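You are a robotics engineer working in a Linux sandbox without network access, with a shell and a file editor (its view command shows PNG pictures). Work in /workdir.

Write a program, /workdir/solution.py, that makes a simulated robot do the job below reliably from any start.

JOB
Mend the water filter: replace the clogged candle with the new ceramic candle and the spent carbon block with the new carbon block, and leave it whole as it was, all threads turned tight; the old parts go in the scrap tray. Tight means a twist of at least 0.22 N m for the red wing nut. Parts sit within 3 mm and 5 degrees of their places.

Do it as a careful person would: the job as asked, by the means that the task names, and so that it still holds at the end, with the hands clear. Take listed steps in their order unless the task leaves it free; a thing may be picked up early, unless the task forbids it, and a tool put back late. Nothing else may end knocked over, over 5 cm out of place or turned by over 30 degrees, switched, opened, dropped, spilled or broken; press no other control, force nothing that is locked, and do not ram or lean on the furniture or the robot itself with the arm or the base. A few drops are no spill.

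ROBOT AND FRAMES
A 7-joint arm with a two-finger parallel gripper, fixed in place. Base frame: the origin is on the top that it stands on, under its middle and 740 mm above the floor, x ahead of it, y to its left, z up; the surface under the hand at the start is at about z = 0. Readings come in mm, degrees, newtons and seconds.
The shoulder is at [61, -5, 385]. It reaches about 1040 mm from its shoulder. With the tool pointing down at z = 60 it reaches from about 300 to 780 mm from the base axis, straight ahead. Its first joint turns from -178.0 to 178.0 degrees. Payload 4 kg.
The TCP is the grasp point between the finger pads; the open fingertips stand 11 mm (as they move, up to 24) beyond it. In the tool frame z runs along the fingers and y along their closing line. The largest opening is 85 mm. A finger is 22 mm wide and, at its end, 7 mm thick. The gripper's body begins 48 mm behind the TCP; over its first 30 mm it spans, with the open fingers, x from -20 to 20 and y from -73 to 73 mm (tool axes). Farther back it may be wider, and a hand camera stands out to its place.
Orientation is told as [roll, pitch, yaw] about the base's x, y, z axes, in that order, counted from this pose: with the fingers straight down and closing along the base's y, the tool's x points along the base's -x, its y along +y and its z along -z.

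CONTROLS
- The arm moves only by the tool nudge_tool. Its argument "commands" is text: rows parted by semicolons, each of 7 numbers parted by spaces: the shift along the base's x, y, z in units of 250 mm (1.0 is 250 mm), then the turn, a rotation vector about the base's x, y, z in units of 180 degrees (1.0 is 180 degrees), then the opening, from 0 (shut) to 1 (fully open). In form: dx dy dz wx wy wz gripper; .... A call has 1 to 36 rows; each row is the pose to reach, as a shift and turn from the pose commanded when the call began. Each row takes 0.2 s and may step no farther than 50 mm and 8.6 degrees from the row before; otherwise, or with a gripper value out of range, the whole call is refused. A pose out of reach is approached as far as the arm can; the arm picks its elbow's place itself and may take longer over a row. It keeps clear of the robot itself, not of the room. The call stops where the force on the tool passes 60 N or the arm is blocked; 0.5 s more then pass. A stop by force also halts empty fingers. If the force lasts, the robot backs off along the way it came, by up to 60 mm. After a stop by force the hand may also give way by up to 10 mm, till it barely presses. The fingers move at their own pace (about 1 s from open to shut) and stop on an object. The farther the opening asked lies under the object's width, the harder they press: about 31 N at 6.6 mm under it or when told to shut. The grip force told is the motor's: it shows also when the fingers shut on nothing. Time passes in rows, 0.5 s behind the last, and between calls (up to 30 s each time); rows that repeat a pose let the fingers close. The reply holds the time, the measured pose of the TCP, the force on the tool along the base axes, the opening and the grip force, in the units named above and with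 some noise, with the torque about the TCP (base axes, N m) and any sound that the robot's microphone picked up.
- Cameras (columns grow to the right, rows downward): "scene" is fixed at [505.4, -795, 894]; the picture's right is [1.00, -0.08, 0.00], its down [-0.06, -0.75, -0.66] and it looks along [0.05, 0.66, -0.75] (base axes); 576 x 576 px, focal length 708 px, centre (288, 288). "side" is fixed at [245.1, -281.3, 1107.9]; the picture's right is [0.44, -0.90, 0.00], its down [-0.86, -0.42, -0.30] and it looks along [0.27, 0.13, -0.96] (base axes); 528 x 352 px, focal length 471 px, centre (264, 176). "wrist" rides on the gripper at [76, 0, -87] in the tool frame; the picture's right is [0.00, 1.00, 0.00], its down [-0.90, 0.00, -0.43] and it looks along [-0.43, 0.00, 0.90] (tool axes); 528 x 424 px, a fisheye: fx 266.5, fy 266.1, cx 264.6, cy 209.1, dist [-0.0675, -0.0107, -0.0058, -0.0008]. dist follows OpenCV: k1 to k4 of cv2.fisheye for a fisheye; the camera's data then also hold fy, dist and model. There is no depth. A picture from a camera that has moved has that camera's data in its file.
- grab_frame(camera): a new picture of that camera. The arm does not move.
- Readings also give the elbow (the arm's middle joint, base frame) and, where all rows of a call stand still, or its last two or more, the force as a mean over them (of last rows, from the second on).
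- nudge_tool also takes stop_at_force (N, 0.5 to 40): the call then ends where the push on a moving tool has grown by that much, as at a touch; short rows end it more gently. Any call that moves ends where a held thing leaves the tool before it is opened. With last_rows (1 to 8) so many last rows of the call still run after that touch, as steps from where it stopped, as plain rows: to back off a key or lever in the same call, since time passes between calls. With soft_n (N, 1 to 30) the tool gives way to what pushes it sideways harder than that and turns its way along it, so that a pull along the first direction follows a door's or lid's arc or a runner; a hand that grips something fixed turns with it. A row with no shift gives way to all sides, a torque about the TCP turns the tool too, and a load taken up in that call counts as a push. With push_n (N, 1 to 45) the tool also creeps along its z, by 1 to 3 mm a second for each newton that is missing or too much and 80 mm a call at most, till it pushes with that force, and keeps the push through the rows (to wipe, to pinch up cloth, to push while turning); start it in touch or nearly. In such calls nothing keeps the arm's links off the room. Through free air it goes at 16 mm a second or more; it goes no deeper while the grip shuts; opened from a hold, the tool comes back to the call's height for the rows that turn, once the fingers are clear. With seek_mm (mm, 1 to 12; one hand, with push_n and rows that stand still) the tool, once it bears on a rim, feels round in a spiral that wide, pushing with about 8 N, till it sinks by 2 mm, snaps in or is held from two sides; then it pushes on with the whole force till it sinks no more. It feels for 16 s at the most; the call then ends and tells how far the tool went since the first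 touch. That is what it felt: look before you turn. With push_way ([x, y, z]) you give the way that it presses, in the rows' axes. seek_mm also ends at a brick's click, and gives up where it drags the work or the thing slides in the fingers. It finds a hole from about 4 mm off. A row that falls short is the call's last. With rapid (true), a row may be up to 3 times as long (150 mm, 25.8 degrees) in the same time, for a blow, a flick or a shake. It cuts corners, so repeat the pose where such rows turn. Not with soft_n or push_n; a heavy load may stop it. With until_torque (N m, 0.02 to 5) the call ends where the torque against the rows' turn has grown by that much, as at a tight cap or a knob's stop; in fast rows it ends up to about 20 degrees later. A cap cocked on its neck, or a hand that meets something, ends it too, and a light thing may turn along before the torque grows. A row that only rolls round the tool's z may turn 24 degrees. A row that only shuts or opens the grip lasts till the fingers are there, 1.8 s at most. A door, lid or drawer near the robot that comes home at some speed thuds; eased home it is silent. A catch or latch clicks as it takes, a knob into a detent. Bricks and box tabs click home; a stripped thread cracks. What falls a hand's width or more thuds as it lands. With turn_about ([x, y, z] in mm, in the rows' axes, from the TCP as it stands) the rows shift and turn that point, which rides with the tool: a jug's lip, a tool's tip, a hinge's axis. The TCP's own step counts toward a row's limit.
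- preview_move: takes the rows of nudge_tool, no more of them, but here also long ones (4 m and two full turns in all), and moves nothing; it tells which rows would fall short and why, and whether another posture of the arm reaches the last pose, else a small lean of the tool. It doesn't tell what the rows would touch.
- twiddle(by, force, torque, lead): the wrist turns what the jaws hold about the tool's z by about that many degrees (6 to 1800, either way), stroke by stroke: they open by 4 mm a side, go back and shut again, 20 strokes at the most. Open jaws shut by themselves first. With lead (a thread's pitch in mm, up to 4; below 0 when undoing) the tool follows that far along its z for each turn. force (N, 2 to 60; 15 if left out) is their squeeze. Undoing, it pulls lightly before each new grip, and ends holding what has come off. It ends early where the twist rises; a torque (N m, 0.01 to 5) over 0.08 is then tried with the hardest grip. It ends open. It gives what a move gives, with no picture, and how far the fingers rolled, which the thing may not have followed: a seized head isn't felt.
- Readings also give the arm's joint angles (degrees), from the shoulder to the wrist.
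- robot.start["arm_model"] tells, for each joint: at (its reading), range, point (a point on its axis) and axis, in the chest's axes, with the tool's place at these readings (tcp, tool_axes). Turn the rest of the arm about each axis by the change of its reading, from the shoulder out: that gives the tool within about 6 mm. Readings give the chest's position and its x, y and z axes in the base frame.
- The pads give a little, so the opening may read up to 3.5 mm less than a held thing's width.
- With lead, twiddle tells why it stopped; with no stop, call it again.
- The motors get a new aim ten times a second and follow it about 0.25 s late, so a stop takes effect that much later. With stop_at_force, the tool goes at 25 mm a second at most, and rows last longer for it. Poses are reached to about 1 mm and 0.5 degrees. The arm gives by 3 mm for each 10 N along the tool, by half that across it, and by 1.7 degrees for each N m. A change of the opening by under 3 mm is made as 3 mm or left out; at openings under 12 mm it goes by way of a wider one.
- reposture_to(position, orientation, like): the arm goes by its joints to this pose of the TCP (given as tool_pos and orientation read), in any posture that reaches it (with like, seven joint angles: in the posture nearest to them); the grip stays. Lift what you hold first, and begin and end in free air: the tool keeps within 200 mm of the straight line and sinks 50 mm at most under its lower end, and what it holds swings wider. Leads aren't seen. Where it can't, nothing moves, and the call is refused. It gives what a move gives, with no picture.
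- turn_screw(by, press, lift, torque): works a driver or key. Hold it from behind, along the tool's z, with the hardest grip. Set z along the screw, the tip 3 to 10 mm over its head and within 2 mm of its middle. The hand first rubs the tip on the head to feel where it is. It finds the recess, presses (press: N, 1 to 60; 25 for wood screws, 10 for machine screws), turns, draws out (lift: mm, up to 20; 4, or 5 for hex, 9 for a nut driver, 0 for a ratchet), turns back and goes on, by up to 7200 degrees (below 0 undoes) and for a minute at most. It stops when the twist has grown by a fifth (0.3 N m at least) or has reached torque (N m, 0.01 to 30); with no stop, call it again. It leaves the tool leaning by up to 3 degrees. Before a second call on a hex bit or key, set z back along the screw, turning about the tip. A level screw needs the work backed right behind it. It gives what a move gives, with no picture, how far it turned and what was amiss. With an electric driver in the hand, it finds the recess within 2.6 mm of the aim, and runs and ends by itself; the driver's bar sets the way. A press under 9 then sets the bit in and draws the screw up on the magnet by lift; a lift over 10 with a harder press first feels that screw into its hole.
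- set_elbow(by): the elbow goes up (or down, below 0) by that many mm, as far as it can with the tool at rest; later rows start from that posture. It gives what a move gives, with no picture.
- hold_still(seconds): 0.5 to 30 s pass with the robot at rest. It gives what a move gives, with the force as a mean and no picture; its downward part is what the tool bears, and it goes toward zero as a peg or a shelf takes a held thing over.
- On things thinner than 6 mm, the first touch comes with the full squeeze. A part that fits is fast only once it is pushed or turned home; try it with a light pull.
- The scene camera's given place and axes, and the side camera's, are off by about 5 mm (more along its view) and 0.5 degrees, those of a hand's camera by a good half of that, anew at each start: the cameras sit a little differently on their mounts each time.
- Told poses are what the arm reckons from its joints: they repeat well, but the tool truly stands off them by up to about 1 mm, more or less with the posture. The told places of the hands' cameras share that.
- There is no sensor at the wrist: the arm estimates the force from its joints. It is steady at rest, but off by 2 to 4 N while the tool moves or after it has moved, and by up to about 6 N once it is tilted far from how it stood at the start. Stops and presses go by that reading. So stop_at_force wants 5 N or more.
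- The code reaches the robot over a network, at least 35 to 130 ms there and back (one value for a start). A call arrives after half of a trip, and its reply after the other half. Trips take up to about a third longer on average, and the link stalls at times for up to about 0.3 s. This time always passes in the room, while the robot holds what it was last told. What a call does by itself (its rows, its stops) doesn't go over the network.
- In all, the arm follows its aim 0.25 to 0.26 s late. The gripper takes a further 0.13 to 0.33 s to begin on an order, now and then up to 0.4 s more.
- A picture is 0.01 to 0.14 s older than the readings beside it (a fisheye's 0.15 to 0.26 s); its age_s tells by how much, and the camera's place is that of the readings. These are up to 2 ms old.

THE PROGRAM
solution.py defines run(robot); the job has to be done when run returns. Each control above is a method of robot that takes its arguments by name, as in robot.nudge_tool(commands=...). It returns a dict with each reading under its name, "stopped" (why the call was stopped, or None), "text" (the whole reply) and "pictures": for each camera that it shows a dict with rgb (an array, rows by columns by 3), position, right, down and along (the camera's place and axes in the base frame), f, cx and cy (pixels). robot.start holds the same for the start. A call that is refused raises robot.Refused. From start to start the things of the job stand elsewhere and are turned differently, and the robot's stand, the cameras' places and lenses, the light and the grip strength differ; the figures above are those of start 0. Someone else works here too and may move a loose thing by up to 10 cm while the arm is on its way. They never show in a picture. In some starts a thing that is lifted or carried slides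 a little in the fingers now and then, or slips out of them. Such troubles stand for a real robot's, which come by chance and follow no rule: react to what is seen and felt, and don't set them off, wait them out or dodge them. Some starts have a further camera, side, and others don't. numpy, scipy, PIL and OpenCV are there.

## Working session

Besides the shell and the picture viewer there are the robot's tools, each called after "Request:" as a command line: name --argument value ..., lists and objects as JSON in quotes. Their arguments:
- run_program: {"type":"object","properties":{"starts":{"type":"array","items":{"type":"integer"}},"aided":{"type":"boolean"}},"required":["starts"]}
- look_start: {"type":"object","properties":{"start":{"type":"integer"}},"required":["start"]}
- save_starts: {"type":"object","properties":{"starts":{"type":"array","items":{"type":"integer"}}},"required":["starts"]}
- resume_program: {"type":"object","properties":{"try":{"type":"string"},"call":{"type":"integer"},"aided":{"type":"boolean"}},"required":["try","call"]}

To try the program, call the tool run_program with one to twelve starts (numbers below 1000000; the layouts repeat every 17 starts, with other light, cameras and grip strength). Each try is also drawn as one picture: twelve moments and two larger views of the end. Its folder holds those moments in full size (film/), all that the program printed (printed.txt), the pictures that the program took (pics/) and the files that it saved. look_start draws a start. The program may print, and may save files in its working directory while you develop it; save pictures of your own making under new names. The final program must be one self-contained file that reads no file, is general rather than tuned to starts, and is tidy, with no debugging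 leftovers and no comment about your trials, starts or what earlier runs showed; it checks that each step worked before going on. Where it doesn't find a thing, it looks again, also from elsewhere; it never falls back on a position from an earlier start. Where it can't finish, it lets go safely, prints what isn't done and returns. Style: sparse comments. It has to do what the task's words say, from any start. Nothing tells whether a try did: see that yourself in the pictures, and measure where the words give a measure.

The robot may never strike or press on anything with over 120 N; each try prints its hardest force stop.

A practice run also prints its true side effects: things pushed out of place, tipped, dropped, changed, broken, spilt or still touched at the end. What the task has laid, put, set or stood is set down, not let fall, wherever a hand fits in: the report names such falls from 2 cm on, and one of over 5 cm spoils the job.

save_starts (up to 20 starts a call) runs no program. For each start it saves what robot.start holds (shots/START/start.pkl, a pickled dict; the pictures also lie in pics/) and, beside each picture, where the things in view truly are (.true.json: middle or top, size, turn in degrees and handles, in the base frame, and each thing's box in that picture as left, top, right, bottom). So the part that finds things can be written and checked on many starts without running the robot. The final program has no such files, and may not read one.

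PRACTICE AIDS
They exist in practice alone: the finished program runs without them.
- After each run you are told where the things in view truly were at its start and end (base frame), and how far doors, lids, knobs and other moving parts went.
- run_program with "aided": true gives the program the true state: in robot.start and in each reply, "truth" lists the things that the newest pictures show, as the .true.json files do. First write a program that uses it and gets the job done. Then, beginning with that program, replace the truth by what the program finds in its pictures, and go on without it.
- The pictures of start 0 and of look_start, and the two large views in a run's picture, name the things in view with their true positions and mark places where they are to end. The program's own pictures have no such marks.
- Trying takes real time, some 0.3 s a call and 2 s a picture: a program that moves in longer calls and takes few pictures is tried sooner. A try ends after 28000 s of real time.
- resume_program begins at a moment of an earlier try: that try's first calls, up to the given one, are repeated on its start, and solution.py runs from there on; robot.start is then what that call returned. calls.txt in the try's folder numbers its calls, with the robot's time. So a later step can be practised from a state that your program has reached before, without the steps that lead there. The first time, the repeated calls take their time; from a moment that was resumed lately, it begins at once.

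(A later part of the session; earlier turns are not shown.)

```bash
cd /workdir; cat src/e_job.py
```

```text
# ---------------------------------------------------------------- the job

NUT_OPENING = 52.0
NUT_PULL = 2.2
TIGHT = 0.38
MOST_SLIDE = 14.0


class Job:
    def __init__(self, robot):
        self.room = Room()
        self.hand = Hand(robot, self.room)
        self.eyes = Eyes(robot, self.hand, self.room)

    def steps(self):
        """Each step as its name, its part and an action that tells whether the step is done."""
        room = self.room
        moves = [("set out", part, "table") for part in room.new]
        moves += [("take off", part, "table") for part in [room.nut, room.bar] + room.bells]
        for old, new in zip(room.old, room.new):
            moves += [("scrap", old, "tray"), ("fit", new, "filter")]
        moves += [("put back", part, "filter") for part in room.bells + [room.bar, room.nut]]
        return ([("find the things", None, self.eyes.survey)]
                + [("%s the %s" % (verb, part.name), part, functools.partial(self.carry, part, place)) for verb, part, place in moves]
                + [("tighten the wing nut", room.nut, self.tighten), ("check the result", None, self.inspect)])

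    def persist(self, part, action):
        """Repeat an action till it is done; after a setback, get clear and find the part anew."""
        upset = False
        for _ in range(12):
            try:
                if upset:
                    self.get_clear()
                    if part:
                        self.eyes.find(part)
                upset = False
                if action():
                    return
            except Setback as setback:
                print("Setback: %s." % setback)
                upset = True
        raise GiveUp("it went wrong too often")

    def get_clear(self):
        """Put down what the hand holds, open it and raise it."""
        hand = self.hand
        if hand.held:
            self.set_down()
        hand.open(max(hand.opening, NUT_OPENING))
        hand.rise_to(max(hand.aim[2, 3] + HOVER, 250))

    def set_down(self):
        """Put the held part on the table or, failing that, lower it till it rests and let go."""
        hand, part = self.hand, self.hand.held
        try:
            self.lift(part)
            self.put(part, self.free_spot_for(part), "table")
        except (Setback, GiveUp):
            with contextlib.suppress(Slipped):
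                while hand.held and hand.feel(up(hand.aim, -100)):
                    pass
            hand.release(opening_for(part))

    def whereabouts(self, part):
        room = self.room
        off = inv(room.seat(part)) @ part.pose
        highest = THREAD_TOP - NUT_SEAT + 3 if part is room.nut else 2.5
        if norm(off[:2, 3]) < 3 and -2.5 < off[2, 3] < highest and lean(off) < 5:
            return "filter"
        holder = room.holder(part.middle())
        if holder is room.tray:
            return "tray"
        return "table" if holder is None and part.standing() and (part not in room.new or handy(room, part)) else None

    def carry(self, part, place):
        """Move a part toward the table, the tray or its seat in the filter; True if it is there already."""
        if self.whereabouts(part) == place:
            return True
        if part is self.room.nut and self.whereabouts(part) == "filter":
            self.unscrew()
            self.put(part, self.free_spot_for(part), "table")
        else:
            self.put(part, *self.pick(part, place))
        self.eyes.check(part)
        return False

    def plan(self, part, place):
        """A grip, a goal and its place; where no grip suits both ends, the goal is a stop on the table."""
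        room, move = self.room, None
        if place == "filter" and part.standing():
            move = plan_move(room, part, [(0, room.seat(part))], 20, heading_matters=True)
        elif place == "tray":
            move = plan_move(room, part, room.tray_spots(part))
        if move:
            return *move, place
        spots = room.free_spots(part)
        move = plan_move(room, part, spots)
        if not move and part.is_round and not part.standing():
            move = plan_move(room, part, [(cost, spot @ rz(azimuth(spot[:3, 3]) + way) @ part.rests()[1])
                                          for cost, spot in spots[:3] for way in (0, 180)])
        if not move:
            raise GiveUp("the %s cannot be reached" % part.name)
        return *move, "table"

    def free_spot_for(self, held):
        options = [(cost + pose_cost(self.room, held, spot @ rz(spin) @ inv(self.hand.grip), HOVER), spot @ rz(spin))
                   for cost, spot in self.room.free_spots(held, 4) for spin in ANY_WAY]
        cost, goal = min(options, key=lambda option: option[0], default=(np.inf, None))
        if cost == np.inf:
            raise GiveUp("there is no room for the " + held.name)
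        return goal

    def pick(self, part, place):
        """Take a part and lift it free. Returns where it is to go: a pose and a place."""
        hand, eyes = self.hand, self.eyes
        for attempt in range(6):
            T, goal, target = self.plan(part, place)
            grip, holder = inv(part.pose) @ T, self.room.holder(goal[:3, 3])
            goal = goal if holder is None else inv(holder.pose) @ goal
            hand.open(opening_for(part))
            hand.travel(up(T, HOVER))
            if eyes.check(part) > 8:
                continue
            T = above_table(part.pose @ grip, part.width)
            hand.travel(up(T, HOVER - 10))
            if not hand.feel(T):
                raise Setback("the hand met something on its way to the " + part.name)
            if eyes.confirm(part, [eyes.look()], 0.6 * SURE) or attempt > 2:
                break
            hand.rise_to(hand.aim[2, 3] + HOVER)
        else:
            raise Setback("the %s does not stay put" % part.name)
        better = above_table(part.pose @ grip, part.width)
        if norm(better[:3, 3] - T[:3, 3]) > 2:
            hand.feel(better)
        hand.open(0)
        if abs(hand.gap - part.width) > 3.5:
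            hand.open(opening_for(part))
            raise Setback("the fingers missed the " + part.name)
        hand.take(part)
        origin, taken = part.pose, hand.grip
        self.lift(part)
        if norm((hand.grip - taken)[:3, 3]) > MOST_SLIDE:
            self.lower(part, origin)
            raise Setback("the %s hangs too loosely" % part.name)
        return goal if holder is None else holder.pose @ goal, target

    def lift(self, part):
        """Raise the held part till it is seen to hang free."""
        free = part.pose[2, 3] + rise_for(self.room, part, part.pose)
        for _ in range(3):
            self.hand.line(up(self.hand.aim, free - part.pose[2, 3]), step=12)
            self.eyes.check_load()
            if part.pose[2, 3] > free - 4:
                break

    def lower(self, part, goal):
        """Lower the held part till it rests, let go and draw the hand up."""
        hand = self.hand
        if hand.feel(up(goal @ inv(hand.grip), -6)):
            hand.feel(up(hand.aim, -20))
        self.let_go(part, goal)

    def let_go(self, part, goal):
        hand = self.hand
        hand.release(opening_for(part))
        part.pose = shift(*(part.pose - goal)[:2, 3]) @ goal
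        hand.line(up(hand.aim, HOVER), step=15)

    def put(self, part, goal, place):
        hand, room = self.hand, self.room
        if place == "filter" and part is room.nut:
            goal = up(goal, THREAD_TOP - NUT_SEAT)
        rise = rise_for(room, part, goal)
        holder = {"filter": room.base, "tray": room.tray}.get(place)
        for _ in range(4):
            hand.travel(up(goal, rise) @ inv(hand.grip))
            before = np.eye(4) if holder is None else holder.pose
            moved = self.eyes.check_load(holder)
            goal = goal if holder is None else holder.pose @ inv(before) @ goal
            if moved < 8:
                break
        hand.travel(up(goal, rise) @ inv(hand.grip))
        if place == "filter":
            self.insert(part, goal, rise)
        else:
            self.lower(part, goal)

    def insert(self, part, goal, rise):
        """Lower the held part into its seat; where it lands on a rim, try again a little to the side."""
        hand = self.hand
        reach = {Nut: 1.0, Bar: 1.0, Bell: 2.0}.get(type(part), 3.0)

        def high():
            return part.pose[2, 3] - goal[2, 3]

        start = rise - 8
        for dx, dy, _ in np.vstack([np.zeros(3), circle(1.2 * reach, 0, sides=6), circle(2.4 * reach, 0, sides=10)]):
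            aim = shift(dx, dy) @ goal @ inv(hand.grip)
            hand.line(up(aim, start), step=10)
            hand.feel(up(aim, -5))
            if high() > 2.5:
                self.eyes.check_load()
            if part is self.room.bar and 2.5 < high() < 12:
                hand.feel(up(hand.aim, -high() - 7), 16)
            if high() < 2.5:
                return self.let_go(part, goal)
            start = high() + 4
            hand.line(up(hand.aim, 4), step=10)
        raise Setback("the %s does not go into its seat" % part.name)

    def spin(self):
        """How far the hand is rolled from the middle of its range."""
        return wrap(bearing(self.hand.aim[:2, 0]) - azimuth(self.hand.aim[:3, 3]))

    def reach_nut(self, way):
        """Put the open fingers round the nut's hub, with room for a stroke either way round."""
        hand, nut = self.hand, self.room.nut
        hand.open(NUT_OPENING)
        for _ in range(4):
            ahead = azimuth(nut.pose[:3, 3])
            spin = (bearing(nut.pose[:2, 0]) - ahead + 90 + 50 * way) % 180 - 90 - 50 * way
            x, y = self.room.base.pose[:2, 3]
            T = shift(x, y, nut.pose[2, 3]) @ grip_pose(nut, ahead + spin, 0)
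            hand.travel(up(T, 40))
            if self.eyes.check(nut) < 2 and norm(hand.pose[:2, 3] - (x, y)) < 3:
                break
        if self.whereabouts(nut) != "filter" or not hand.feel(T):
            raise Setback("the hand does not get round the wing nut")

    def pinch_nut(self):
        self.hand.open(0)
        if not 12 < self.hand.gap < 24:
            raise Setback("the fingers missed the wing nut")

    def turn_nut(self, angle, pull=0.0, **options):
        """Turn the pinched nut and follow its thread; True if nothing stopped the hand."""
        nut, before = self.room.nut, self.spin()
        rise = np.clip(nut.pose[2, 3] + PITCH * angle / 360, NUT_SEAT, THREAD_TOP) - nut.pose[2, 3]
        arrived = self.hand.roll(angle, rise + pull, **options)
        nut.pose = up(nut.pose, rise) @ rz(self.spin() - before)
        return arrived

    def unscrew(self):
        """Turn the nut under a light pull, half a turn at a time, till it follows the pull."""
        hand, nut = self.hand, self.room.nut
        self.reach_nut(1)
        for _ in range(24):
            self.pinch_nut()
            aim, height = hand.aim[2, 3] - nut.pose[2, 3], hand.pose[2, 3] - nut.pose[2, 3]
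            self.turn_nut(90 - self.spin(), NUT_PULL)
            if hand.pose[2, 3] - nut.pose[2, 3] - height > 0.5 * NUT_PULL:
                hand.roll(-15, NUT_PULL, step=5)
                hand.roll(15, step=5)
                if hand.pose[2, 3] - nut.pose[2, 3] - height > 1.3 * NUT_PULL:
                    break
            hand.line(up(hand.aim, nut.pose[2, 3] + aim - hand.aim[2, 3]))
            hand.open(NUT_OPENING)
            hand.roll(-180)
        else:
            raise GiveUp("the nut does not come free")
        nut.pose = hand.pose @ inv(grip_pose(nut, 0, 0))
        hand.take(nut)
        hand.roll(-90, 10)
        self.lift(nut)

    def tighten(self):
        """Run the nut down in half turns, and the last of its thread in small steps."""
        hand, nut = self.hand, self.room.nut
        if not self.carry(nut, "filter"):
            return False
        self.reach_nut(-1)
        for _ in range(24):
            angle = 90 + self.spin()
            if nut.pose[2, 3] - NUT_SEAT > PITCH * (0.6 + angle / 360):
                self.pinch_nut()
                if not self.turn_nut(-angle, until_torque=0.7):
                    raise Setback("the wing nut sticks")
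            elif self.careful_stroke(angle):
                hand.line(up(hand.aim, HOVER), step=15)
                return True
            hand.open(NUT_OPENING)
            hand.roll(180)
        raise GiveUp("the nut does not get tight")

    def careful_stroke(self, angle):
        """Turn in small steps; True, with the fingers open, once the nut has resisted enough."""
        hand = self.hand
        rest = hand.mean_twist()
        self.pinch_nut()
        count = int(np.ceil(angle / 10))
        for _ in range(count):
            self.turn_nut(-angle / count, step=5)
            if hand.twist - rest > TIGHT:
                loaded = hand.mean_twist()
                if loaded - rest > TIGHT:
                    hand.open(NUT_OPENING)
                    rest = hand.mean_twist()
                    if loaded - rest > TIGHT:
                        return True
                    self.pinch_nut()
        return False

    def inspect(self):
        """A last look at the clamp and into the tray; an old part that has left the tray goes back in."""
        room, eyes = self.room, self.eyes
        self.hand.open(85)
        for holder, parts in ((room.base, [room.nut, room.bar]), (room.tray, room.old)):
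            views = [view for heading in (-60, 60) for view in eyes.look_at(holder.middle(), 250, heading)]
            eyes.confirm(holder, views)
            for part in parts:
                if not eyes.confirm(part, views, 0.6 * SURE):
                    eyes.find(part)
        if any(self.whereabouts(part) != "filter" for part in (room.nut, room.bar)):
            raise GiveUp("the clamp is out of place")
        return all(self.carry(part, "tray") for part in room.old)


def run(robot):
    job = Job(robot)
    steps = job.steps()
    for n, (_, part, action) in enumerate(steps):
        try:
            job.persist(part, action)
        except GiveUp as trouble:
            with contextlib.suppress(Setback):
                job.get_clear()
            print("Stopped: %s. Not done: %s." % (trouble, "; ".join(name for name, _, _ in steps[n:])))
            return
    print("The filter is mended.")
```

```bash
cd /workdir; cat src/d_eyes.py src/d_plan.py src/c_hand.py
```

```text
# ---------------------------------------------------------------- looking

SURE, CERTAIN = 0.25, 0.42
FIRST_SWEEP = ((-40, 0, 12), (0, 0, 30), (40, 0, 12))
SECOND_SWEEP = ((-75, 150, 0), (-25, 150, 0), (25, 150, 0), (75, 150, 0))
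ROUND_THE_ROD = ((-135, 240), (-45, 270), (45, 225), (135, 270), (0, 225))


class Eyes:
    """Finds the things and keeps their poses in the room up to date."""

    def __init__(self, robot, hand, room):
        self.robot, self.hand, self.room = robot, hand, room
        self.mount = np.eye(4)
        self.ahead = azimuth(hand.pose[:3, 3])

    def look(self, camera="wrist"):
        self.hand.come_to_rest()
        picture = self.robot.grab_frame(camera=camera)["pictures"][camera]
        return View(picture, self.hand.pose, self.hand.gap, self.mount)

    def overview(self):
        return [self.look(camera) for camera in self.robot.start["pictures"] if camera != "wrist"]

    def is_free(self, T):
        return joints_for(T) is not None and self.room.clearances([T], self.hand.balls(), [self.hand.held]).min() > 15

    def look_from(self, poses):
        """Views from those of the poses that the arm can get to."""
        views = []
        for T in filter(self.is_free, poses):
            with contextlib.suppress(NoWay):
                self.hand.travel(T)
                views.append(self.look())
        return views

    def look_at(self, point, distance, heading):
        """A view of a point, as nearly from above and with the camera as nearly toward heading as can be."""
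        options = [(abs(tilt) + 0.2 * abs(way - heading) + 0.2 * more,
                    shift(*point) @ pointing(azimuth(point) + way, tilt) @ shift(-35, 0, -distance - more))
                   for tilt in (0, 15, -15, 30, -30, 45, 60) for way in range(-150, 151, 30) for more in (0, 70, 140)]
        options = [(cost + wrist_cost(joints_for(T)), T) for cost, T in options if joints_for(T) is not None]
        for _, T in sorted(options, key=lambda option: option[0]):
            if self.is_free(T):
                return self.look_from([T])
        return []

    def sweep(self, stations):
        poses = [shift(*SHOULDER[:2]) @ rz(self.ahead + pan) @ shift(480, 0, 400) @ pointing(heading, tilt)
                 for pan, heading, tilt in stations]
        self.hand.rise_to(400)
        return self.look_from(poses[::1 if azimuth(self.hand.pose[:3, 3]) < self.ahead else -1]) + self.overview()

    def survey(self):
        room, hand = self.room, self.hand
        views = [View(picture, hand.pose, hand.gap) for picture in self.robot.start["pictures"].values()]
        for pose in guesses(views, room, room.base)[:1]:
            self.ahead = azimuth(pose[:3, 3])
        hand.open(85)
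        views, near = [], []
        for stations in (FIRST_SWEEP, SECOND_SWEEP, FIRST_SWEEP):
            views = views[-6:] + self.sweep(stations)
            for pose in guesses(views, room, room.base)[:1]:
                room.assemble(pose)
                room.map_table(views)
                near = self.look_from([shift(*pose[:2, 3], z) @ pointing(azimuth(pose[:3, 3]) + spin) for spin, z in ROUND_THE_ROD])
            if len(near) >= 3 and self.calibrate(near):
                break
        else:
            raise GiveUp("the filter is not to be found")
        for view in views + near:
            view.mount(self.mount)
        self.find(room.tray, views + near)
        room.map_table(views)
        for part in room.new:
            self.find(part, views + near)
        room.map_table(views)
        return True

    def calibrate(self, views):
        """Measure the whole filter and the mount of the hand's camera together, in views from all round the rod."""
        room = self.room
        whole, others = copy.copy(room.base), room.bells + room.old + [room.nut]
        whole.edges = np.concatenate([Base.edges, raised(Bar.edges, BAR_SEAT)])
        whole.screen += (box(-76, 76, -13, 13, BAR_SEAT, NUT_SEAT),)
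        pose, _ = align_flat(views, whole, whole.pose, others)
        pose, offset, share = fit(views, whole, pose, others, pose, [3, 3, 0, 0, 0, 2], [3, 3, 3, 0.4, 0.4, 0.4],
                                  reaches=(7, 5, 3, 2, 1.5, 1.2, 1.2))
        room.assemble(max(pose, pose @ rz(180), key=lambda T: colour_share(views, room.base, T, [])))
        if share < 0.5:
            return False
        self.mount = inv(views[0].told) @ views[0].camera @ offset
        for view in views:
            view.mount(self.mount)
        rating, room.nut.pose = best_of([rate(views[-2:], room, room.nut, T) for T in room.perches(room.nut)])
        return rating > 0.7 * SURE

    def confirm(self, thing, views, sure=SURE):
        """Whether a thing shows about where it should be. Its pose is set right, unless it is known better."""
        room = self.room
        rating, pose = rate(views, room, thing, thing.pose)
        corners = thing.edges["point"]
        known = room.base is thing or room.base is room.holder(thing.middle())
        if rating > sure and norm(apply(pose, corners) - apply(thing.pose, corners)).max() > 1.8 * known:
            room.move(thing, pose)
        return rating > sure

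    def find(self, thing, views=()):
        """Search ever wider for a thing, and make sure of it from close by."""
        last, views, best = thing.pose, list(views), (0.0, None)
        searches = [list] if views else [lambda: self.look_round(last[:3, 3] * (1, 1, 0))]
        for search in searches + [lambda: self.sweep(SECOND_SWEEP), lambda: self.sweep(FIRST_SWEEP)]:
            if best[0] < CERTAIN:
                views = (views + search())[-12:]
                for pose in guesses(views, self.room, thing):
                    if best[0] < CERTAIN:
                        best = best_of([best, self.examine(thing, pose)])
        rating, pose = best
        if rating < SURE:
            raise GiveUp("the %s is not to be found" % thing.name)
        if last is not None and max(lean(last), lean(pose)) < 20:
            turned = bearing((inv(pose) @ last)[:2, 0])
            pose = pose @ rz(turned if thing.is_round else 180 * round(turned / 180))
        self.room.move(thing, pose)

    def look_round(self, point):
        self.hand.rise_to(250)
        return self.look_at(point, 330, -90) + self.look_at(point, 330, 90)

    def examine(self, thing, pose):
        """Rate a guess in close views; a lying part may point either way."""
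        lying, last, thing.pose = lean(pose) > 45, thing.pose, pose
        try:
            views = [view for heading in ((-60, 60) if lying else (0,)) for view in self.look_at(thing.middle(), 170, heading)]
        finally:
            thing.pose = last
        poses = [pose, flipped(thing, pose)] if lying else [pose]
        return best_of([rate(views, self.room, thing, T) for T in poses]) if views else (0.0, pose)

    def check(self, part):
        """Look whether a part is where it should be, else search for it. Returns how far it was off."""
        before, views = part.middle(), [self.look()]
        holder = self.room.holder(before)
        holder_seen = holder is None or self.confirm(holder, views)
        if not self.confirm(part, views):
            if not holder_seen:
                self.find(holder)
            self.find(part)
        return norm(part.middle() - before)

    def check_load(self, holder=None):
        """Look how the held part sits between the pads, and where its holder is. Returns how far that was off."""
        hand, part, views = self.hand, self.hand.held, [self.look()]
        share, pose = rate_held(views, self.room, part, hand.pose)
        slide, sight = pose[:3, 3] - part.pose[:3, 3], unit(views[0].position - part.pose[:3, 3])
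        spun = abs(bearing((inv(part.pose) @ pose)[:2, 0])) > 8
        if share > SURE and (norm(np.cross(slide, sight)) > 1.2 or abs(slide @ sight) > 2.5 or spun):
            part.pose = pose
            hand.take(part)
        if holder is None:
            return 0.0
        before = holder.middle()
        if not self.confirm(holder, views, 0.8 * SURE):
            self.find(holder)
        return norm(holder.middle() - before)


# ---------------------------------------------------------------- choosing grips

TILTS = (0, 10, -10, 20, -20, 32, -32, 45, -45, 57, -57, 70, -70, 90, -90)
SPARE_OPENING = 24.0
HOVER = 55.0


def grip_pose(part, heading, tilt):
    """The tool's pose in the part's frame."""
    return shift(z=part.grip_height) @ pointing(heading, tilt) @ shift(z=-part.grip_reach)


def above_table(T, gap):
    """The pose, raised just enough for the fingertips to pass over the table."""
    corners = [(x, y, fingertip(gap)) for x in (-11, 11) for y in (-gap / 2 - 7, gap / 2 + 7)]
    return up(T, max(0.0, 2.0 - apply(T, corners)[:, 2].min()))


def opening_for(part):
    return min(part.width + SPARE_OPENING, 85.0)


def pose_cost(room, part, T, rise):
    """How awkward it is to have the open hand round the part at T, and to come and go from above."""
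    postures = [joints_for(up(T, dz)) for dz in (-4, 0, rise / 2, rise)]
    if any(q is None for q in postures) or np.abs(np.diff(postures, axis=0)).max() > 25:
        return np.inf
    poses = [up(T, dz) for dz in np.linspace(0, rise, 4)]
    clear = room.clearances(poses, hand_balls(opening_for(part)), skip=[part]).min(axis=1)
    if clear.min() < 0.5:
        return np.inf
    q = postures[-1]
    return (0.08 * np.sum(np.maximum(25 - clear[:-1], 0) ** 2) + 0.03 * abs(q[6]) + 0.3 * max(abs(q[6]) - 125, 0)
            + 0.3 * max(35 - q[3], 0) + 0.5 * max(postures[0][3] - 135, 0) + wrist_cost(q))


def handy(room, part):
    """Whether the part can be taken nearly from above."""
    grips = (part.pose @ grip_pose(part, heading, tilt) for tilt in TILTS[:5] for heading in part.headings)
    return any(pose_cost(room, part, T, HOVER) < 40 for T in grips)


def rise_for(room, part, pose):
    """How far a part must go up from a pose to be free of the filter, the tray or the table."""
    on_base = apply(inv(room.base.pose), pose[:3, 3])
    if abs(on_base[0]) > 105 or abs(on_base[1]) > 55 or lean(pose) > 30:
        return HOVER
    clear_at = {Nut: ROD_TOP + 14, Bar: ROD_TOP + 14, Bell: 154.0}.get(type(part), SPIGOT_TOP + 25)
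    return max(clear_at - pose[2, 3], 25.0)


def plan_move(room, part, goals, most_tilt=90, heading_matters=False):
    """The cheapest grip that suits the part where it is and at one of the goals, a list of (cost, pose).

    Returns the tool's pose to grip at and the part's pose to be, or None.
    """
    best, choice = np.inf, None
    rise = max(rise_for(room, part, part.pose), HOVER)
    for tilt in TILTS:
        base_cost = 0.5 * abs(tilt)
        if abs(tilt) > most_tilt or base_cost >= best:
            break
        picks = []
        for heading in part.headings:
            wanted = part.pose @ grip_pose(part, heading, tilt)
            T = above_table(wanted, part.width)
            if T[2, 3] - wanted[2, 3] < 9:
                askew = abs(T[2, 1]) * 40
                picks.append((base_cost + askew + pose_cost(room, part, T, rise), heading, T))
        picks = sorted((p for p in picks if p[0] < best), key=lambda p: p[0])
        for goal_cost, goal in goals:
            if not picks or picks[0][0] + goal_cost >= best:
                continue
            grip = inv(part.pose) @ picks[0][2]
            for spin in part.headings if heading_matters and part is room.bar else ANY_WAY:
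                same = [p for p in picks if p[1] == (picks[0][1] + spin) % 360]
                pick, end, extra = picks[0], goal @ rz(spin), 0
                if heading_matters and part.keeps_heading:
                    pick, end, extra = (same[0], goal, 0) if same else (pick, end, 40)
                T = end @ (grip if pick is picks[0] else inv(part.pose) @ pick[2])
                cost = pick[0] + goal_cost + extra + pose_cost(room, part, T, rise_for(room, part, end))
                if cost < np.inf:
                    cost += 0.03 * abs(joints_for(T)[6] - joints_for(pick[2])[6])
                if cost < best:
                    best, choice = cost, (pick[2], end)
    return choice


# ---------------------------------------------------------------- moving

TOLD_AXES = np.diag([-1.0, 1.0, -1.0])
ABOVE_ALL = TALLEST + 100


class Hand:
    """Moves the arm, and keeps track of its pose and of what it holds."""

    def __init__(self, robot, room):
        self.robot, self.room = robot, room
        self.read(robot.start)
        self.aim = self.pose
        self.opening = min(self.gap, 85.0)
        self.held = self.grip = None

    def read(self, reply):
        self.pose = shift(*reply["tool_pos"])
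        self.pose[:3, :3] = Rotation.from_euler("xyz", reply["orientation"], degrees=True).as_matrix() @ TOLD_AXES
        self.joints = np.array(reply["joint angles"], float)
        self.gap = reply["finger_gap"]
        self.twist = reply["moment"][2]
        self.stopped = reply["stopped"]

    def settle(self, target):
        """Note where a move ended; True if it got there."""
        arrived = not self.stopped and norm(self.pose[:3, 3] - target[:3, 3]) < 5
        self.aim = target if arrived else self.pose
        if self.held:
            if self.gap < self.held.width - 5:
                self.lose()
            self.held.pose = self.pose @ self.grip
        return arrived

    def lose(self):
        part, self.held = self.held, None
        part.pose = self.pose @ self.grip
        raise Slipped("the %s slipped out" % part.name)

    def rows(self, steps, **options):
        """steps are (shift, rotation vector) from the commanded pose."""
        text = "; ".join(" ".join("%.5f" % v for v in (*np.divide(d, 250), *np.divide(w, 180), self.opening / 85))
                         for d, w in steps)
        try:
            self.read(self.robot.nudge_tool(commands=text, **options))
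        except self.robot.Refused as refusal:
            raise Setback("a move was refused (%s)" % refusal)

    def line(self, target, step=30.0, angle=8.0, **options):
        """Go straight to a pose; True if nothing stopped the hand."""
        start = self.aim
        d = target[:3, 3] - start[:3, 3]
        w = Rotation.from_matrix(target[:3, :3] @ start[:3, :3].T).as_rotvec(degrees=True)
        n = int(np.clip(np.ceil(max(norm(d) / step, norm(w) / angle)), 1, 36))
        self.rows([(d * k / n, w * k / n) for k in range(1, n + 1)], **options)
        arrived = self.settle(target)
        if not arrived and "stop_at_force" in options and norm(d) > 0:
            self.aim = shift(*unit(d) * (unit(d) @ (self.pose[:3, 3] - target[:3, 3]))) @ target
        return arrived

    def feel(self, target, force=7.0):
        return self.line(target, step=5.0, stop_at_force=force)

    def roll(self, angle, rise=0.0, step=22.5, **options):
        """Turn about the upright through the TCP."""
        p = self.aim[:3, 3]
        target = shift(*p) @ shift(z=rise) @ rz(angle) @ shift(*-p) @ self.aim
        n = int(np.ceil(max(abs(angle) / step, min(abs(rise) / 0.5, abs(angle) / 8)))) or 1
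        self.rows([((0, 0, rise * k / n), (0, 0, angle * k / n)) for k in range(1, n + 1)], **options)
        return self.settle(target)

    def open(self, gap):
        if abs(gap - self.opening) > 1:
            self.opening = gap
            self.rows([((0, 0, 0), (0, 0, 0))])
            if self.stopped:
                self.aim = self.pose

    def come_to_rest(self):
        for _ in range(6):
            before = self.pose
            self.read(self.robot.hold_still(seconds=0.5))
            if norm(self.pose[:3, 3] - before[:3, 3]) < 0.4:
                break
        self.settle(self.aim)

    def rise_to(self, z):
        for raised in lifted(self.aim, z):
            self.line(raised, step=20)

    def mean_twist(self, count=8):
        twists = []
        for _ in range(count):
            self.read(self.robot.hold_still(seconds=0.5))
            twists.append(self.twist)
        return np.mean(twists)

    def take(self, part):
        """Note that the fingers hold a part, which lines it up between them."""
        grip = inv(self.pose) @ part.pose
        if part is self.room.bar:
            grip = rz(90 - (bearing(grip[:2, 0]) + 90) % 180) @ grip
        self.held, self.grip = part, shift(y=-apply(grip, [0, 0, part.grip_height])[1]) @ grip

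    def release(self, gap):
        self.held = None
        self.open(gap)

    def balls(self):
        balls = hand_balls(self.gap)
        if self.held:
            load = self.held.balls()
            balls = np.vstack([balls, np.column_stack([apply(self.grip, load[:, :3]), load[:, 3]])])
        return balls

    def swing(self, target):
        """Go to a pose by the joints; where the arm refuses that, follow the same way in rows."""
        goal = joints_for(target)
        told = Rotation.from_matrix(target[:3, :3] @ TOLD_AXES).as_euler("xyz", degrees=True)
        try:
            self.read(self.robot.reposture_to(position=target[:3, 3].tolist(), orientation=told.tolist(), like=goal.tolist()))
            arrived = self.settle(target)
        except self.robot.Refused:
            arrived = all(self.line(T) for T in joint_way(self.joints, goal, self.pose, 3)[0] + [target])
        if not arrived:
            raise Setback("the arm was stopped on its way")

    def route_cost(self, stops):
        """Cost of going through some poses: time, height and nearness to things."""
        q, here, poses, cost = self.joints, self.pose, [], 0.0
        for stop in stops:
            goal, line = joints_for(stop), here[:3, 3] - stop[:3, 3]
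            if goal is None:
                return np.inf
            if upright_leg(here, stop):
                leg, span = [shift(*line * t) @ stop for t in np.linspace(1, 0, int(norm(line) / 20) + 2)[1:]], norm(line) / 8
                if joints_for(leg[len(leg) // 2]) is None:
                    return np.inf
                usual = joints_for(here)
                goal = q if usual is None else goal + q - usual  # a straight move keeps the elbow's swing
            else:
                leg, span = joint_way(q, goal, here)
            off = np.array([T[:3, 3] for T in leg]) - stop[:3, 3]
            if norm(np.cross(off, unit(line))).max() > 170 or off[:, 2].min() < min(0, line[2]) - 40:
                return np.inf
            poses += leg
            cost += 1 + span / 20 + 0.3 * wrist_cost(goal)
            q, here = goal, stop
        clear = self.room.clearances(poses, self.balls(), skip=[self.held]).min(axis=0)
        ends = self.room.clearances([self.pose, stops[-1]], self.balls(), skip=[self.held]).min(axis=0)
        if clear.min() < min(6.0, ends.min() - 1.5):
            return np.inf
        height_cost = (0.05 if self.held else 0.005) * max(T[2, 3] for T in poses)
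        return cost + height_cost + 0.03 * np.sum(np.maximum(22 - clear, 0) ** 2)

    def route_to(self, target):
        """The stops on a way through free air, no higher than need be."""
        routes = [[target]]
        for z in np.arange(min(self.pose[2, 3], target[2, 3]) + 30, 560, 35):
            first, last = lifted(self.aim, z), lifted(target, z)
            routes += [first + [target], last + [target], first + last + [target]]
            for half in halfway(first[0] if first else self.aim, last[0] if last else target):
                routes += [first + [half] + last + [target], first + [half, target], [half] + last + [target]]
        costs = [self.route_cost(route) for route in routes]
        if min(costs) == np.inf:
            raise NoWay("there is no free way for the arm")
        return routes[int(np.argmin(costs))]

    def travel(self, target):
        if upright_leg(self.pose, target) and norm(self.pose[:3, 3] - target[:3, 3]) < 20:
            return self.line(target)
        if min(self.pose[2, 3], target[2, 3]) > ABOVE_ALL and not self.held:
            return self.swing(target)
        for _ in range(6):
            for stop in self.route_to(target):
                if upright_leg(self.pose, stop):
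                    if not self.line(stop):
                        raise Setback("the arm was stopped on its way")
                elif self.route_cost([stop]) < np.inf:
                    self.swing(stop)
                else:
                    break
            else:
                return True
        raise NoWay("there is no free way for the arm")


def lifted(T, z):
    """The pose raised to z and drawn into reach, as a list of at most one pose."""
    if z < T[2, 3] + 10:
        return []
    outward = np.append(unit(T[:2, 3] - SHOULDER[:2]), 0)
    for pull in (0, 20, -20, 45, -45, 80, -80, 130, 190, 260):
        raised = shift(*-pull * outward) @ up(T, z - T[2, 3])
        if joints_for(raised) is not None:
            return [raised]
    return []


def upright_leg(A, B):
    """Whether the way from one pose to the other is a steep, straight line."""
    d = B[:3, 3] - A[:3, 3]
    return np.abs(A[:3, :3] - B[:3, :3]).max() < 0.03 and norm(d[:2]) < abs(d[2]) + 10


def halfway(A, B):
    """Poses between two others: by the joints, and with the tool pointing down at their height."""
    a, b = joints_for(A), joints_for(B)
    if a is None or b is None:
        return []
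    middle = tool_at((a + b) / 2)
    upright = shift(*middle[:2, 3], max(A[2, 3], B[2, 3])) @ pointing(azimuth(middle[:3, 3]) + (a[6] + b[6]) / 2)
    return [middle, upright]


def joint_way(q, goal, here, coarseness=1):
    """The tool's poses while the joints turn evenly to goal, and the largest turn."""
    error = here[:3, 3] - tool_at(q)[:3, 3]
    span = np.abs(goal - q).max()
    n = int(max(norm(tool_at(goal)[:3, 3] - here[:3, 3]) / 20, span / 8) / coarseness) + 2
    return [shift(*error * (1 - t)) @ tool_at(q + (goal - q) * t) for t in np.linspace(0, 1, n)[1:]], span


def wrist_cost(q):
    """A wrist that is twisted sideways or stretched out makes for wide swings."""
    return 0.4 * max(abs(q[4]) - 25, 0) + 0.5 * max(25 - q[5], 0)
```

```bash
cd /workdir; cat src/a_geometry.py src/b_room.py
```

```text
"""Mend the water filter: take it apart, swap candle and carbon block, and put it together again.

Lengths are in mm and angles in degrees. Poses are 4x4 matrices in the base frame. A part's frame
lies in the middle of its foot, with z along its axis.
"""
import contextlib
import copy
import functools
import itertools

import cv2
import numpy as np
from scipy.ndimage import map_coordinates
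from scipy.spatial.transform import Rotation


class Setback(Exception):
    """A step went wrong; look again and repeat it."""


class Slipped(Setback):
    """The held part has left the fingers."""


class NoWay(Setback):
    """The arm can't get there without touching something."""


class GiveUp(Exception):
    """The job cannot be finished."""


# ---------------------------------------------------------------- poses

def shift(x=0.0, y=0.0, z=0.0):
    T = np.eye(4)
    T[:3, 3] = x, y, z
    return T


def turn(axis, angle):
    c, s = np.cos(np.radians(angle)), np.sin(np.radians(angle))
    i, j = (axis + 1) % 3, (axis + 2) % 3
    T = np.eye(4)
    T[i, i], T[i, j], T[j, i], T[j, j] = c, -s, s, c
    return T


def rx(angle):
    return turn(0, angle)


def ry(angle):
    return turn(1, angle)


def rz(angle):
    return turn(2, angle)


def inv(T):
    return np.linalg.inv(T)


def apply(T, points):
    return np.asarray(points, float) @ T[:3, :3].T + T[:3, 3]


def norm(v):
    return np.linalg.norm(v, axis=-1)


def unit(v):
    return v / np.maximum(norm(v), 1e-9)[..., None]


def wrap(angle):
    return (angle + 180.0) % 360.0 - 180.0


def bearing(v):
    return np.degrees(np.arctan2(v[1], v[0]))


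def lean(T):
    return np.degrees(np.arccos(np.clip(T[2, 2], -1, 1)))


def up(T, dz):
    return shift(z=dz) @ T


def pointing(heading, tilt=0.0):
    """Tool axes with the camera toward heading and the fingers leaning that way by tilt."""
    return rz(heading) @ ry(-tilt) @ rx(180)


# ---------------------------------------------------------------- arm

SHOULDER = np.array([60.0, 0.0, 385.0])
UPPER_ARM, FOREARM, WRIST_TO_TCP = 420.8, 314.4, 309.5
JOINT_LOW = np.array([-170, -120, -1, 12, -170, -113, -168])
JOINT_HIGH = np.array([170, 120, 1, 142, 170, 113, 168])


def joints_for(T):
    """Joint angles with the elbow up, or None if the pose is out of reach."""
    w = T[:3, 3] - T[:3, 2] * WRIST_TO_TCP - SHOULDER
    cos_elbow = (w @ w - UPPER_ARM ** 2 - FOREARM ** 2) / (2 * UPPER_ARM * FOREARM)
    if abs(cos_elbow) > 1:
        return None
    elbow = np.degrees(np.arccos(cos_elbow))
    bend = bearing([UPPER_ARM + FOREARM * cos_elbow, FOREARM * np.sin(np.radians(elbow))])
    pan, lift = bearing(w), bearing([w[2], np.hypot(w[0], w[1])]) - bend
    M = ry(-lift - elbow) @ rz(-pan) @ T
    roll, pitch = bearing(M[:2, 2]), lean(M)
    if abs(roll) > 90:
        roll, pitch = wrap(roll + 180), -pitch
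    spin = bearing((ry(-pitch) @ rz(-roll) @ M)[:2, 0])
    q = np.array([pan, lift, 0.0, elbow, -roll, pitch, wrap(180 - spin)])
    return q if np.all((q >= JOINT_LOW) & (q <= JOINT_HIGH)) else None


def tool_at(q):
    return (shift(*SHOULDER) @ rz(q[0]) @ ry(q[1]) @ rz(-q[2]) @ shift(z=UPPER_ARM) @ ry(q[3]) @ rz(-q[4])
            @ shift(z=FOREARM) @ ry(q[5]) @ rz(180 - q[6]) @ shift(z=WRIST_TO_TCP))


def azimuth(p):
    return bearing(p[:2] - SHOULDER[:2])


def fingertip(gap):
    return np.interp(gap, [26, 40, 58, 70, 85], [24, 22.5, 19.5, 17.5, 11])


def hand_balls(gap):
    """The hand as balls (x, y, z, radius) in the tool frame."""
    y, tip = gap / 2, fingertip(gap)
    side = [(x, y + 4, tip - back, 4) for x in (-7, 0, 7) for back in (4, 11, 19, 27, 35)]
    side += [(x, y + out, tip - back, 10) for x in (-8, 8) for out, back in ((10, 44), (22, 52))]
    side += [(0, y / 2 + 40, tip / 2 - 62, 15), (0, 52, -78, 18), (0, 22, -69, 21), (-43, 10, -85, 18),
             (-43, 10, -112, 18), (62, 26, -145, 30)]
    middle = [(0, 0, -69, 21), (86, 0, -92, 21), (88, 0, -108, 18), (55, 0, -118, 15)]
    middle += [(0, 0, z, 44) for z in range(-112, -330, -30)]
    return np.array(side + [(x, -y, z, r) for x, y, z, r in side] + middle, float)


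# ---------------------------------------------------------------- things

def box(x0, x1, y0, y1, z0, z1, corner=0.0):
    """A solid as middle, half sizes and the radius of its upright corners."""
    return (x0 + x1) / 2, (y0 + y1) / 2, (z0 + z1) / 2, (x1 - x0) / 2, (y1 - y0) / 2, (z1 - z0) / 2, corner


def rod(radius, z0, z1, x=0.0, y=0.0):
    return box(x - radius, x + radius, y - radius, y + radius, z0, z1, radius)


def distance_to(solids, points):
    solids = np.asarray(solids)[:, None]
    q = np.abs(points - solids[..., :3]) - solids[..., 3:6]
    a, b = q[..., 0] + solids[..., 6], q[..., 1] + solids[..., 6]
    flat = np.hypot(np.maximum(a, 0), np.maximum(b, 0)) + np.minimum(np.maximum(a, b), 0) - solids[..., 6]
    inside = np.minimum(np.maximum(flat, q[..., 2]), 0)
    return (np.hypot(np.maximum(flat, 0), np.maximum(q[..., 2], 0)) + inside).min(axis=0)


EDGE = np.dtype([("point", float, 3), ("tangent", float, 3), ("faces", float, (2, 3)), ("marked", bool), ("colour", "U6")])


def circle(radius, z, x=0.0, sides=36):
    a = np.linspace(0, 2 * np.pi, sides, endpoint=False)
    return np.column_stack([x + radius * np.cos(a), radius * np.sin(a), np.full(sides, z)])


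def oblong(x, y, z, corner=0.0):
    a = np.radians([[0, 30, 60, 90] if corner else [45]] + np.array([[0], [90], [180], [270]]))
    signs = np.array([[1, 1], [-1, 1], [-1, -1], [1, -1]])[:, None]
    flat = signs * (x - corner, y - corner) + corner * np.stack([np.cos(a), np.sin(a)], axis=-1)
    return np.column_stack([flat.reshape(-1, 2), np.full(a.size, z)])


def edge_points(a, b, faces, marked, colour, spacing):
    n = max(int(round(norm(b - a) / spacing)), 1)
    return [(a + (b - a) * (k + 0.5) / n, unit(b - a), faces, marked, colour) for k in range(n)]


def loft(rings, colours, marked=(), spacing=4.0):
    """Edge points of a shape through some rings, from its foot up; marked rings show as lines."""
    rings, colours = np.array(rings), np.broadcast_to(colours, len(rings))
    onward = np.roll(rings, -1, axis=1)
    sides = unit(np.cross((onward - rings)[:-1], np.diff(rings, axis=0)))
    ends = np.broadcast_to([0.0, 0.0, 1.0], sides[:1].shape)
    faces, points = np.concatenate([-ends, sides, ends]), []
    for i, j in np.ndindex(rings.shape[:2]):
        points += edge_points(rings[i, j], onward[i, j], faces[i:i + 2, j], i in marked, colours[i], spacing)
        if i < len(sides):
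            points += edge_points(rings[i, j], rings[i + 1, j], sides[i, [j - 1, j]], False, colours[i], spacing)
    return np.array(points, EDGE)


def lathe(profile, colours, marked=(), sides=36, spacing=4.0):
    return loft([circle(r, z, 0, sides) for r, z in profile], colours, marked, spacing)


def dome(radius, top, corner):
    """The profile of a rounded upper rim."""
    return [(radius - corner * (1 - np.cos(a)), top - corner * (1 - np.sin(a))) for a in np.radians([0, 22, 45, 68, 90])]


def line_on(ring, colour, facing=(0.0, 0.0, 1.0), spacing=4.0):
    """Edge points of a closed line on a flat face."""
    return np.array([p for a, b in zip(ring, np.roll(ring, -1, axis=0))
                     for p in edge_points(a, b, [facing, facing], True, colour, spacing)], EDGE)


def wing(side):
    spans = ((6, 10, 1.5), (6, 19, 8), (9.5, 20.5, 13.5), (13, 17.5, 18))
    rings = [oblong((outer - inner) / 2, 1.4, z) + ((outer + inner) / 2, 0, 0) for inner, outer, z in spans]
    return loft(np.multiply(rings, (side, side, 1)), "red", spacing=2)


def raised(edges, dz):
    edges = edges.copy()
    edges["point"][:, 2] += dz
    return edges


def spots(colour, xs, ys, zs):
    """Places in or on a thing that show a colour."""
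    return [(colour, point) for point in itertools.product(xs, ys, zs)]


PLATE_TOP, SOCKET, SPIGOT_TOP, ROD_TOP = 30.0, 57.0, 50.0, 187.0
BAR_SEAT, NUT_SEAT, THREAD_TOP, PITCH = 157.0, 169.0, 176.0, 1.25
TRAY_FLOOR = 4.0
ANY_WAY = tuple(range(0, 360, 15))


class Thing:
    """solids give its bulk and screen what of it can't be seen through; edges and marks give its looks."""
    solids = screen = ()
    height = 0.0
    is_round = False

    def __init__(self, name, pose=None):
        self.name, self.pose = name, pose

    def distance(self, points):
        return distance_to(self.solids, apply(inv(self.pose), points))

    def middle(self, pose=None):
        return apply(self.pose if pose is None else pose, [0, 0, self.height / 2])

    def rests(self):
        """The ways in which it can lie on a top, with its middle over the origin."""
        return [np.eye(4)]


class Stand(Thing):
    solids = screen = (box(-108, 108, -135, 215, 85, 132), rod(115, 0, 90), rod(52, 130, 440, x=60),
                       rod(40, 130, 1200, x=-60, y=165))


class Base(Thing):
    screen = (box(-114, 114, -54, 54, 0, 30), rod(4, 30, ROD_TOP))
    solids = screen + (box(-92, 92, -35, 35, 0, 39), box(92, 159, 33, 68, 30, 135), box(-141, -105, -6, 6, 8, 22))
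    edges = np.concatenate([
        loft([oblong(113.8 - cut, 54.2 - cut, z, 5 - cut) for z, cut in ((0, 1.8), (1.8, 0), (28, 0), (29.8, 1.8))],
             "blue", marked=[2], spacing=5),
        lathe([(4, PLATE_TOP), (4, ROD_TOP)], "any", marked=[1], sides=12, spacing=6)])
    marks = (spots("blue", (-100, -50, 0, 50, 100), (-45, 45), [25]) + spots("blue", (-100, 100), [0], [25])
             + spots("green", [SOCKET], (-10, 10), [130]) + spots("brown", [-SOCKET], [0], (70, 110)))


class Tray(Thing):
    solids = screen = (box(-101, -95, -76, 76, 0, 36), box(95, 101, -76, 76, 0, 36),
                       box(-101, 101, -76, -70, 0, 36), box(-101, 101, 70, 76, 0, 36))
    edges = loft([oblong(95, 72, 0, 10.5), oblong(100, 73.5, 34, 14.5)], "orange", spacing=8)
    marks = spots("orange", (-85, -40, 0, 40, 85), (-60, 0, 60), [15])


class Part(Thing):
    """A thing to be moved. It is pinched at grip_height on its axis, grip_reach beyond the TCP.

    slides and spins tell how far it may sink and turn between the pads without falling.
    """
    width = grip_height = grip_reach = 0.0
    headings, slides, spins = (0, 180), (0,), (0,)
    keeps_heading = False

    def standing(self):
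        return lean(self.pose) < 20


class Cylinder(Part):
    headings, slides = ANY_WAY, (0, 12, 24, 36)
    is_round = True

    def balls(self):
        r = self.width / 2
        return np.array([(0, 0, z, r * 1.1) for z in np.linspace(r * 0.8, self.height - r * 0.8, 6)])

    def rests(self):
        return [np.eye(4), shift(-self.height / 2, 0, self.width / 2) @ ry(90)]


class Candle(Cylinder):
    width, height, grip_height = 40.0, 109.0, 84.0
    solids = screen = (rod(19.5, 0, 100), rod(13, 100, 108))
    edges = lathe([(20.3, 0), (20.3, 24), (20.3, 24.5)] + dome(20.3, 109, 11), "any", marked=[1])
    marks = spots("pale", [0], [0], (15, 35, 55, 75, 95))


class CloggedCandle(Candle):
    edges = lathe([(20.3, 0), (20.3, 25), (20.3, 25.5)] + dome(20.3, 107.5, 9), "any", marked=[1])
    marks = spots("brown", [0], [0], (35, 55, 75, 95))


class Block(Cylinder):
    width, height, grip_height = 40.7, 107.0, 86.0
    solids = screen = (rod(20.4, 0, 107),)
    edges = lathe([(20.4, 0), (20.4, 24), (19.8, 24.5), (19.8, 95), (20.4, 95.5), (20.4, 106.3), (19.4, 107.3)],
                  ["green", "green", "any", "any", "green", "green", "green"], marked=[1, 4])
    marks = spots("green", [0], [0], (10, 100, 105)) + spots("dark", [0], [0], (45, 65))


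class SpentBlock(Block):
    marks = spots("green", [0], [0], (10, 100, 105)) + spots("grey", [0], [0], (45, 65))


class Bell(Cylinder):
    width, height, grip_height = 58.3, 135.0, 106.0
    screen = (rod(5, 127, 133),)
    solids = screen + (rod(29.5, 0, 127),)
    edges = np.concatenate([lathe([(29.9, 0)] + dome(29.9, 127, 4), "any"), lathe([(5.1, 127), (5.1, 133)], "blue", sides=16)])
    marks = spots("blue", [0], [0], [130])
    keeps_heading = True


class Bar(Part):
    width, height, grip_height, grip_reach = 26.0, 12.0, 6.0, 20.0
    solids = screen = (box(-76, 76, -13, 13, 0, 12),)
    edges = np.concatenate([loft([oblong(76, 13, 0), oblong(76, 13, 12)], "any", marked=[1], spacing=3)]
                           + [line_on(circle(r, 12, x, 16), "any") for x, r in ((-SOCKET, 6.1), (0, 4.4), (SOCKET, 6.1))])
    marks = spots("grey", (-70, -42, -20, 20, 42, 70), (-5, 5), [10])
    keeps_heading = True

    def balls(self):
        return np.array([(x, y, 6, 7) for x in np.linspace(-70, 70, 13) for y in (-7, 7)])


class Nut(Part):
    width, height, grip_height, grip_reach = 15.2, 18.0, 6.0, 20.0
    spins = (0, -11, 11, -22, 22)
    solids = screen = (rod(7.6, 0, 10), box(-20.5, 20.5, -2, 2, 4, 18))
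    edges = np.concatenate([lathe([(8.2, 0), (7.8, 8.8)], "red", sides=20), line_on(circle(4.3, 8.8, 0, 12), "red"),
                            wing(1), wing(-1)])
    marks = spots("red", (-14, 14), [0], [10]) + spots("red", [0], (-5, 5), [5])

    def balls(self):
        return np.array([(0, 0, 8, 8), (-14, 0, 12, 7), (14, 0, 12, 7)], float)


# ---------------------------------------------------------------- the room

CELL, MAP_CORNER, MAP_SIZE = 10.0, np.array([-600.0, -1100.0]), (190, 220)
TALLEST = 275.0


def map_points():
    i, j = np.indices(MAP_SIZE)
    return np.stack([MAP_CORNER[0] + i * CELL, MAP_CORNER[1] + j * CELL, np.zeros(MAP_SIZE)], axis=-1)


def map_value(grid, points):
    at = (np.asarray(points)[..., :2] - MAP_CORNER) / CELL
    return map_coordinates(grid, [at[..., 0].ravel(), at[..., 1].ravel()], order=1, mode="nearest").reshape(at.shape[:-1])


def disc(radius):
    return cv2.getStructuringElement(cv2.MORPH_ELLIPSE, (2 * radius + 1, 2 * radius + 1))


def depth_in(region):
    return np.clip(cv2.distanceTransform(region, cv2.DIST_L2, 5) - 0.5, 0, 100) * CELL


def lowest_apart(cost, points, gap, count):
    """Indices of the cheapest points that lie at least gap apart."""
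    cost, chosen = cost.copy(), []
    while len(chosen) < count and cost.min() < np.inf:
        chosen.append(np.argmin(cost))
        cost[norm(points - points[chosen[-1]]) < gap] = np.inf
    return chosen


class Room:
    """Where the things are, where the table is bare and where something tall stands on it."""

    def __init__(self):
        self.stand, self.base, self.tray = Stand("stand", np.eye(4)), Base("filter base"), Tray("scrap tray")
        self.nut, self.bar = Nut("wing nut"), Bar("clamp bar")
        self.bells = [Bell("candle's bell"), Bell("carbon block's bell")]
        self.old = [CloggedCandle("clogged candle"), SpentBlock("spent carbon block")]
        self.new = [Candle("new candle"), Block("new carbon block")]
        self.parts = [self.nut, self.bar] + self.bells + self.old + self.new
        self.twins = {a: b for pair in [self.bells, *zip(self.old, self.new)] for a, b in (pair, pair[::-1])}
        self.to_tall = np.full(MAP_SIZE, 1000.0)
        self.to_edge = np.full(MAP_SIZE, 1000.0)
        self.wall = np.array([0.0, 0.0, 1000.0])

    def things(self, skip=()):
        return [t for t in [self.stand, self.base, self.tray] + self.parts if t.pose is not None and t not in skip]

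    def seat(self, part):
        """The pose that a part has in the whole filter."""
        if part is self.nut or part is self.bar:
            return self.base.pose @ shift(z=NUT_SEAT if part is self.nut else BAR_SEAT)
        side = next(group.index(part) for group in (self.bells, self.old, self.new) if part in group)
        return self.base.pose @ shift(SOCKET * (2 * side - 1), 0, PLATE_TOP)

    def assemble(self, pose):
        """Note that the whole filter stands at a pose."""
        self.base.pose = pose
        for part in [self.nut, self.bar] + self.bells + self.old:
            part.pose = self.seat(part)

    def perches(self, part):
        """The poses in which a part can sit in the filter, home or not."""
        seat = self.seat(part)
        if part is self.nut:
            height = np.clip(part.pose[2, 3], NUT_SEAT, THREAD_TOP) - NUT_SEAT
            return [up(seat, height) @ rz(spin) for spin in range(0, 180, 20)]
        return [seat, up(seat, 8)] if part is self.bar else [seat]

    def holder(self, point):
        """The filter's base or the tray, if the point lies over it."""
        for thing, size in ((self.base, (114, 54)), (self.tray, (95, 70))):
            if thing.pose is not None and np.all(np.abs(apply(inv(thing.pose), point)[:2]) < size):
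                return thing
        return None

    def move(self, thing, pose):
        """Note a thing's new pose; what lies in it goes along."""
        for part in self.things([self.stand, self.base, self.tray]):
            if self.holder(part.middle()) is thing:
                part.pose = pose @ inv(thing.pose) @ part.pose
        thing.pose = pose

    def map_table(self, views):
        points = map_points()
        bare, pale = np.zeros(MAP_SIZE, bool), np.zeros(MAP_SIZE, bool)
        for view in sorted(views, key=lambda view: view.fixed):
            steep = view.position[2] > 0.5 * norm(points - view.position)
            bare |= steep & (view.sample("wood", points) > 0.5) & ~(pale & view.fixed)
            pale |= steep & (view.sample("pale", points) > 0.5) & (not view.fixed)
        for thing in self.things():
            if thing is self.tray:
                bare |= np.all(np.abs(apply(inv(thing.pose), points)[..., :2]) < (115, 90), axis=-1)
            else:
                above = points.reshape(-1, 3) + (0, 0, 100 if thing is self.stand else 15)
                bare |= thing.distance(above).reshape(MAP_SIZE) < 15
        bare = cv2.morphologyEx(bare.astype(np.uint8), cv2.MORPH_CLOSE, disc(3))
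        bare = cv2.morphologyEx(bare, cv2.MORPH_OPEN, disc(2))
        _, labels = cv2.connectedComponents(bare)
        bare = (labels == np.argmax(np.bincount(labels[bare > 0]))).astype(np.uint8)
        table = cv2.fillConvexPoly(np.zeros_like(bare), cv2.convexHull(cv2.findNonZero(bare)), 1)
        tall = cv2.morphologyEx(pale.astype(np.uint8), cv2.MORPH_CLOSE, disc(5)) & (table - bare)
        tall = cv2.morphologyEx(tall, cv2.MORPH_OPEN, disc(3))
        self.to_edge, self.to_tall = depth_in(bare) - depth_in(1 - bare), depth_in(1 - tall)
        if tall.any():
            self.find_wall(points[table > 0, :2], np.median(points[tall > 0, :2], axis=0))

    def find_wall(self, table, leaflet):
        """The table's long side behind the leaflet is taken for a wall: a line a x + b y + c = 0."""
        corners = cv2.boxPoints(cv2.minAreaRect(table.astype(np.float32))).astype(float)
        across = unit(min(corners[1] - corners[0], corners[2] - corners[1], key=norm))
        inward = across * np.sign(across @ (corners.mean(axis=0) - leaflet))
        self.wall = np.append(inward, -max((corners @ inward).min(), leaflet @ inward - 300) - 25)

    def clearances(self, poses, balls, skip=()):
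        """Free space round the balls in each pose: a row for each thing, tall things, the wall and the table."""
        poses = np.asarray(poses)
        points = (np.einsum("nij,bj->nbi", poses[:, :3, :3], balls[:, :3]) + poses[:, None, :3, 3]).reshape(-1, 3)
        rows = [thing.distance(points) for thing in self.things(skip)]
        rows.append(np.hypot(map_value(self.to_tall, points), np.maximum(points[:, 2] - TALLEST, 0)))
        rows += [points[:, :2] @ self.wall[:2] + self.wall[2], points[:, 2]]
        return (np.reshape(rows, (len(rows), len(poses), -1)) - balls[:, 3]).min(axis=2)

    def free_spots(self, part, count=8):
        """Bare places to set a part down, with their costs, the best first."""
        points = map_points()[::2, ::2].reshape(-1, 3)
        reach = norm(points[:, :2] - SHOULDER[:2])
        points, reach = points[(reach > 290) & (reach < 680)], reach[(reach > 290) & (reach < 680)]
        size = 76 if part is self.bar else 30
        others = [t.distance(points + (0, 0, z)) for t in self.things([part]) for z in (10, 100)]
        space = np.minimum(np.min(others, axis=0), map_value(self.to_tall, points) - 40) - size
        edge = map_value(self.to_edge, points) - size
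        in_tray = np.all(np.abs(apply(inv(self.tray.pose), points)[:, :2]) < (100, 75), axis=-1)
        cost = (0.1 * norm(points[:, :2] - part.middle()[:2]) + 0.5 * np.maximum(95 - space, 0)
                + 0.4 * np.maximum(130 - edge, 0) + 0.3 * np.maximum(np.abs(reach - 490) - 130, 0))
        cost[(space < 25) | (edge < 30) | in_tray] = np.inf
        return [(cost[i], shift(*points[i])) for i in lowest_apart(cost, points, 70, count)]

    def tray_spots(self, part):
        """Free places on the tray's floor, with their costs."""
        others = [t for t in self.old if t is not part]
        places = [(0.1 * abs(abs(x) - 45) + 0.15 * abs(y), self.tray.pose @ shift(x, y, TRAY_FLOOR))
                  for x in (-45, 45, -60, 60, -15, 15) for y in (0, -28, 28)]
        return [(cost, T) for cost, T in places if all(t.distance(T[None, :3, 3] + (0, 0, 20))[0] > 42 for t in others)]
```

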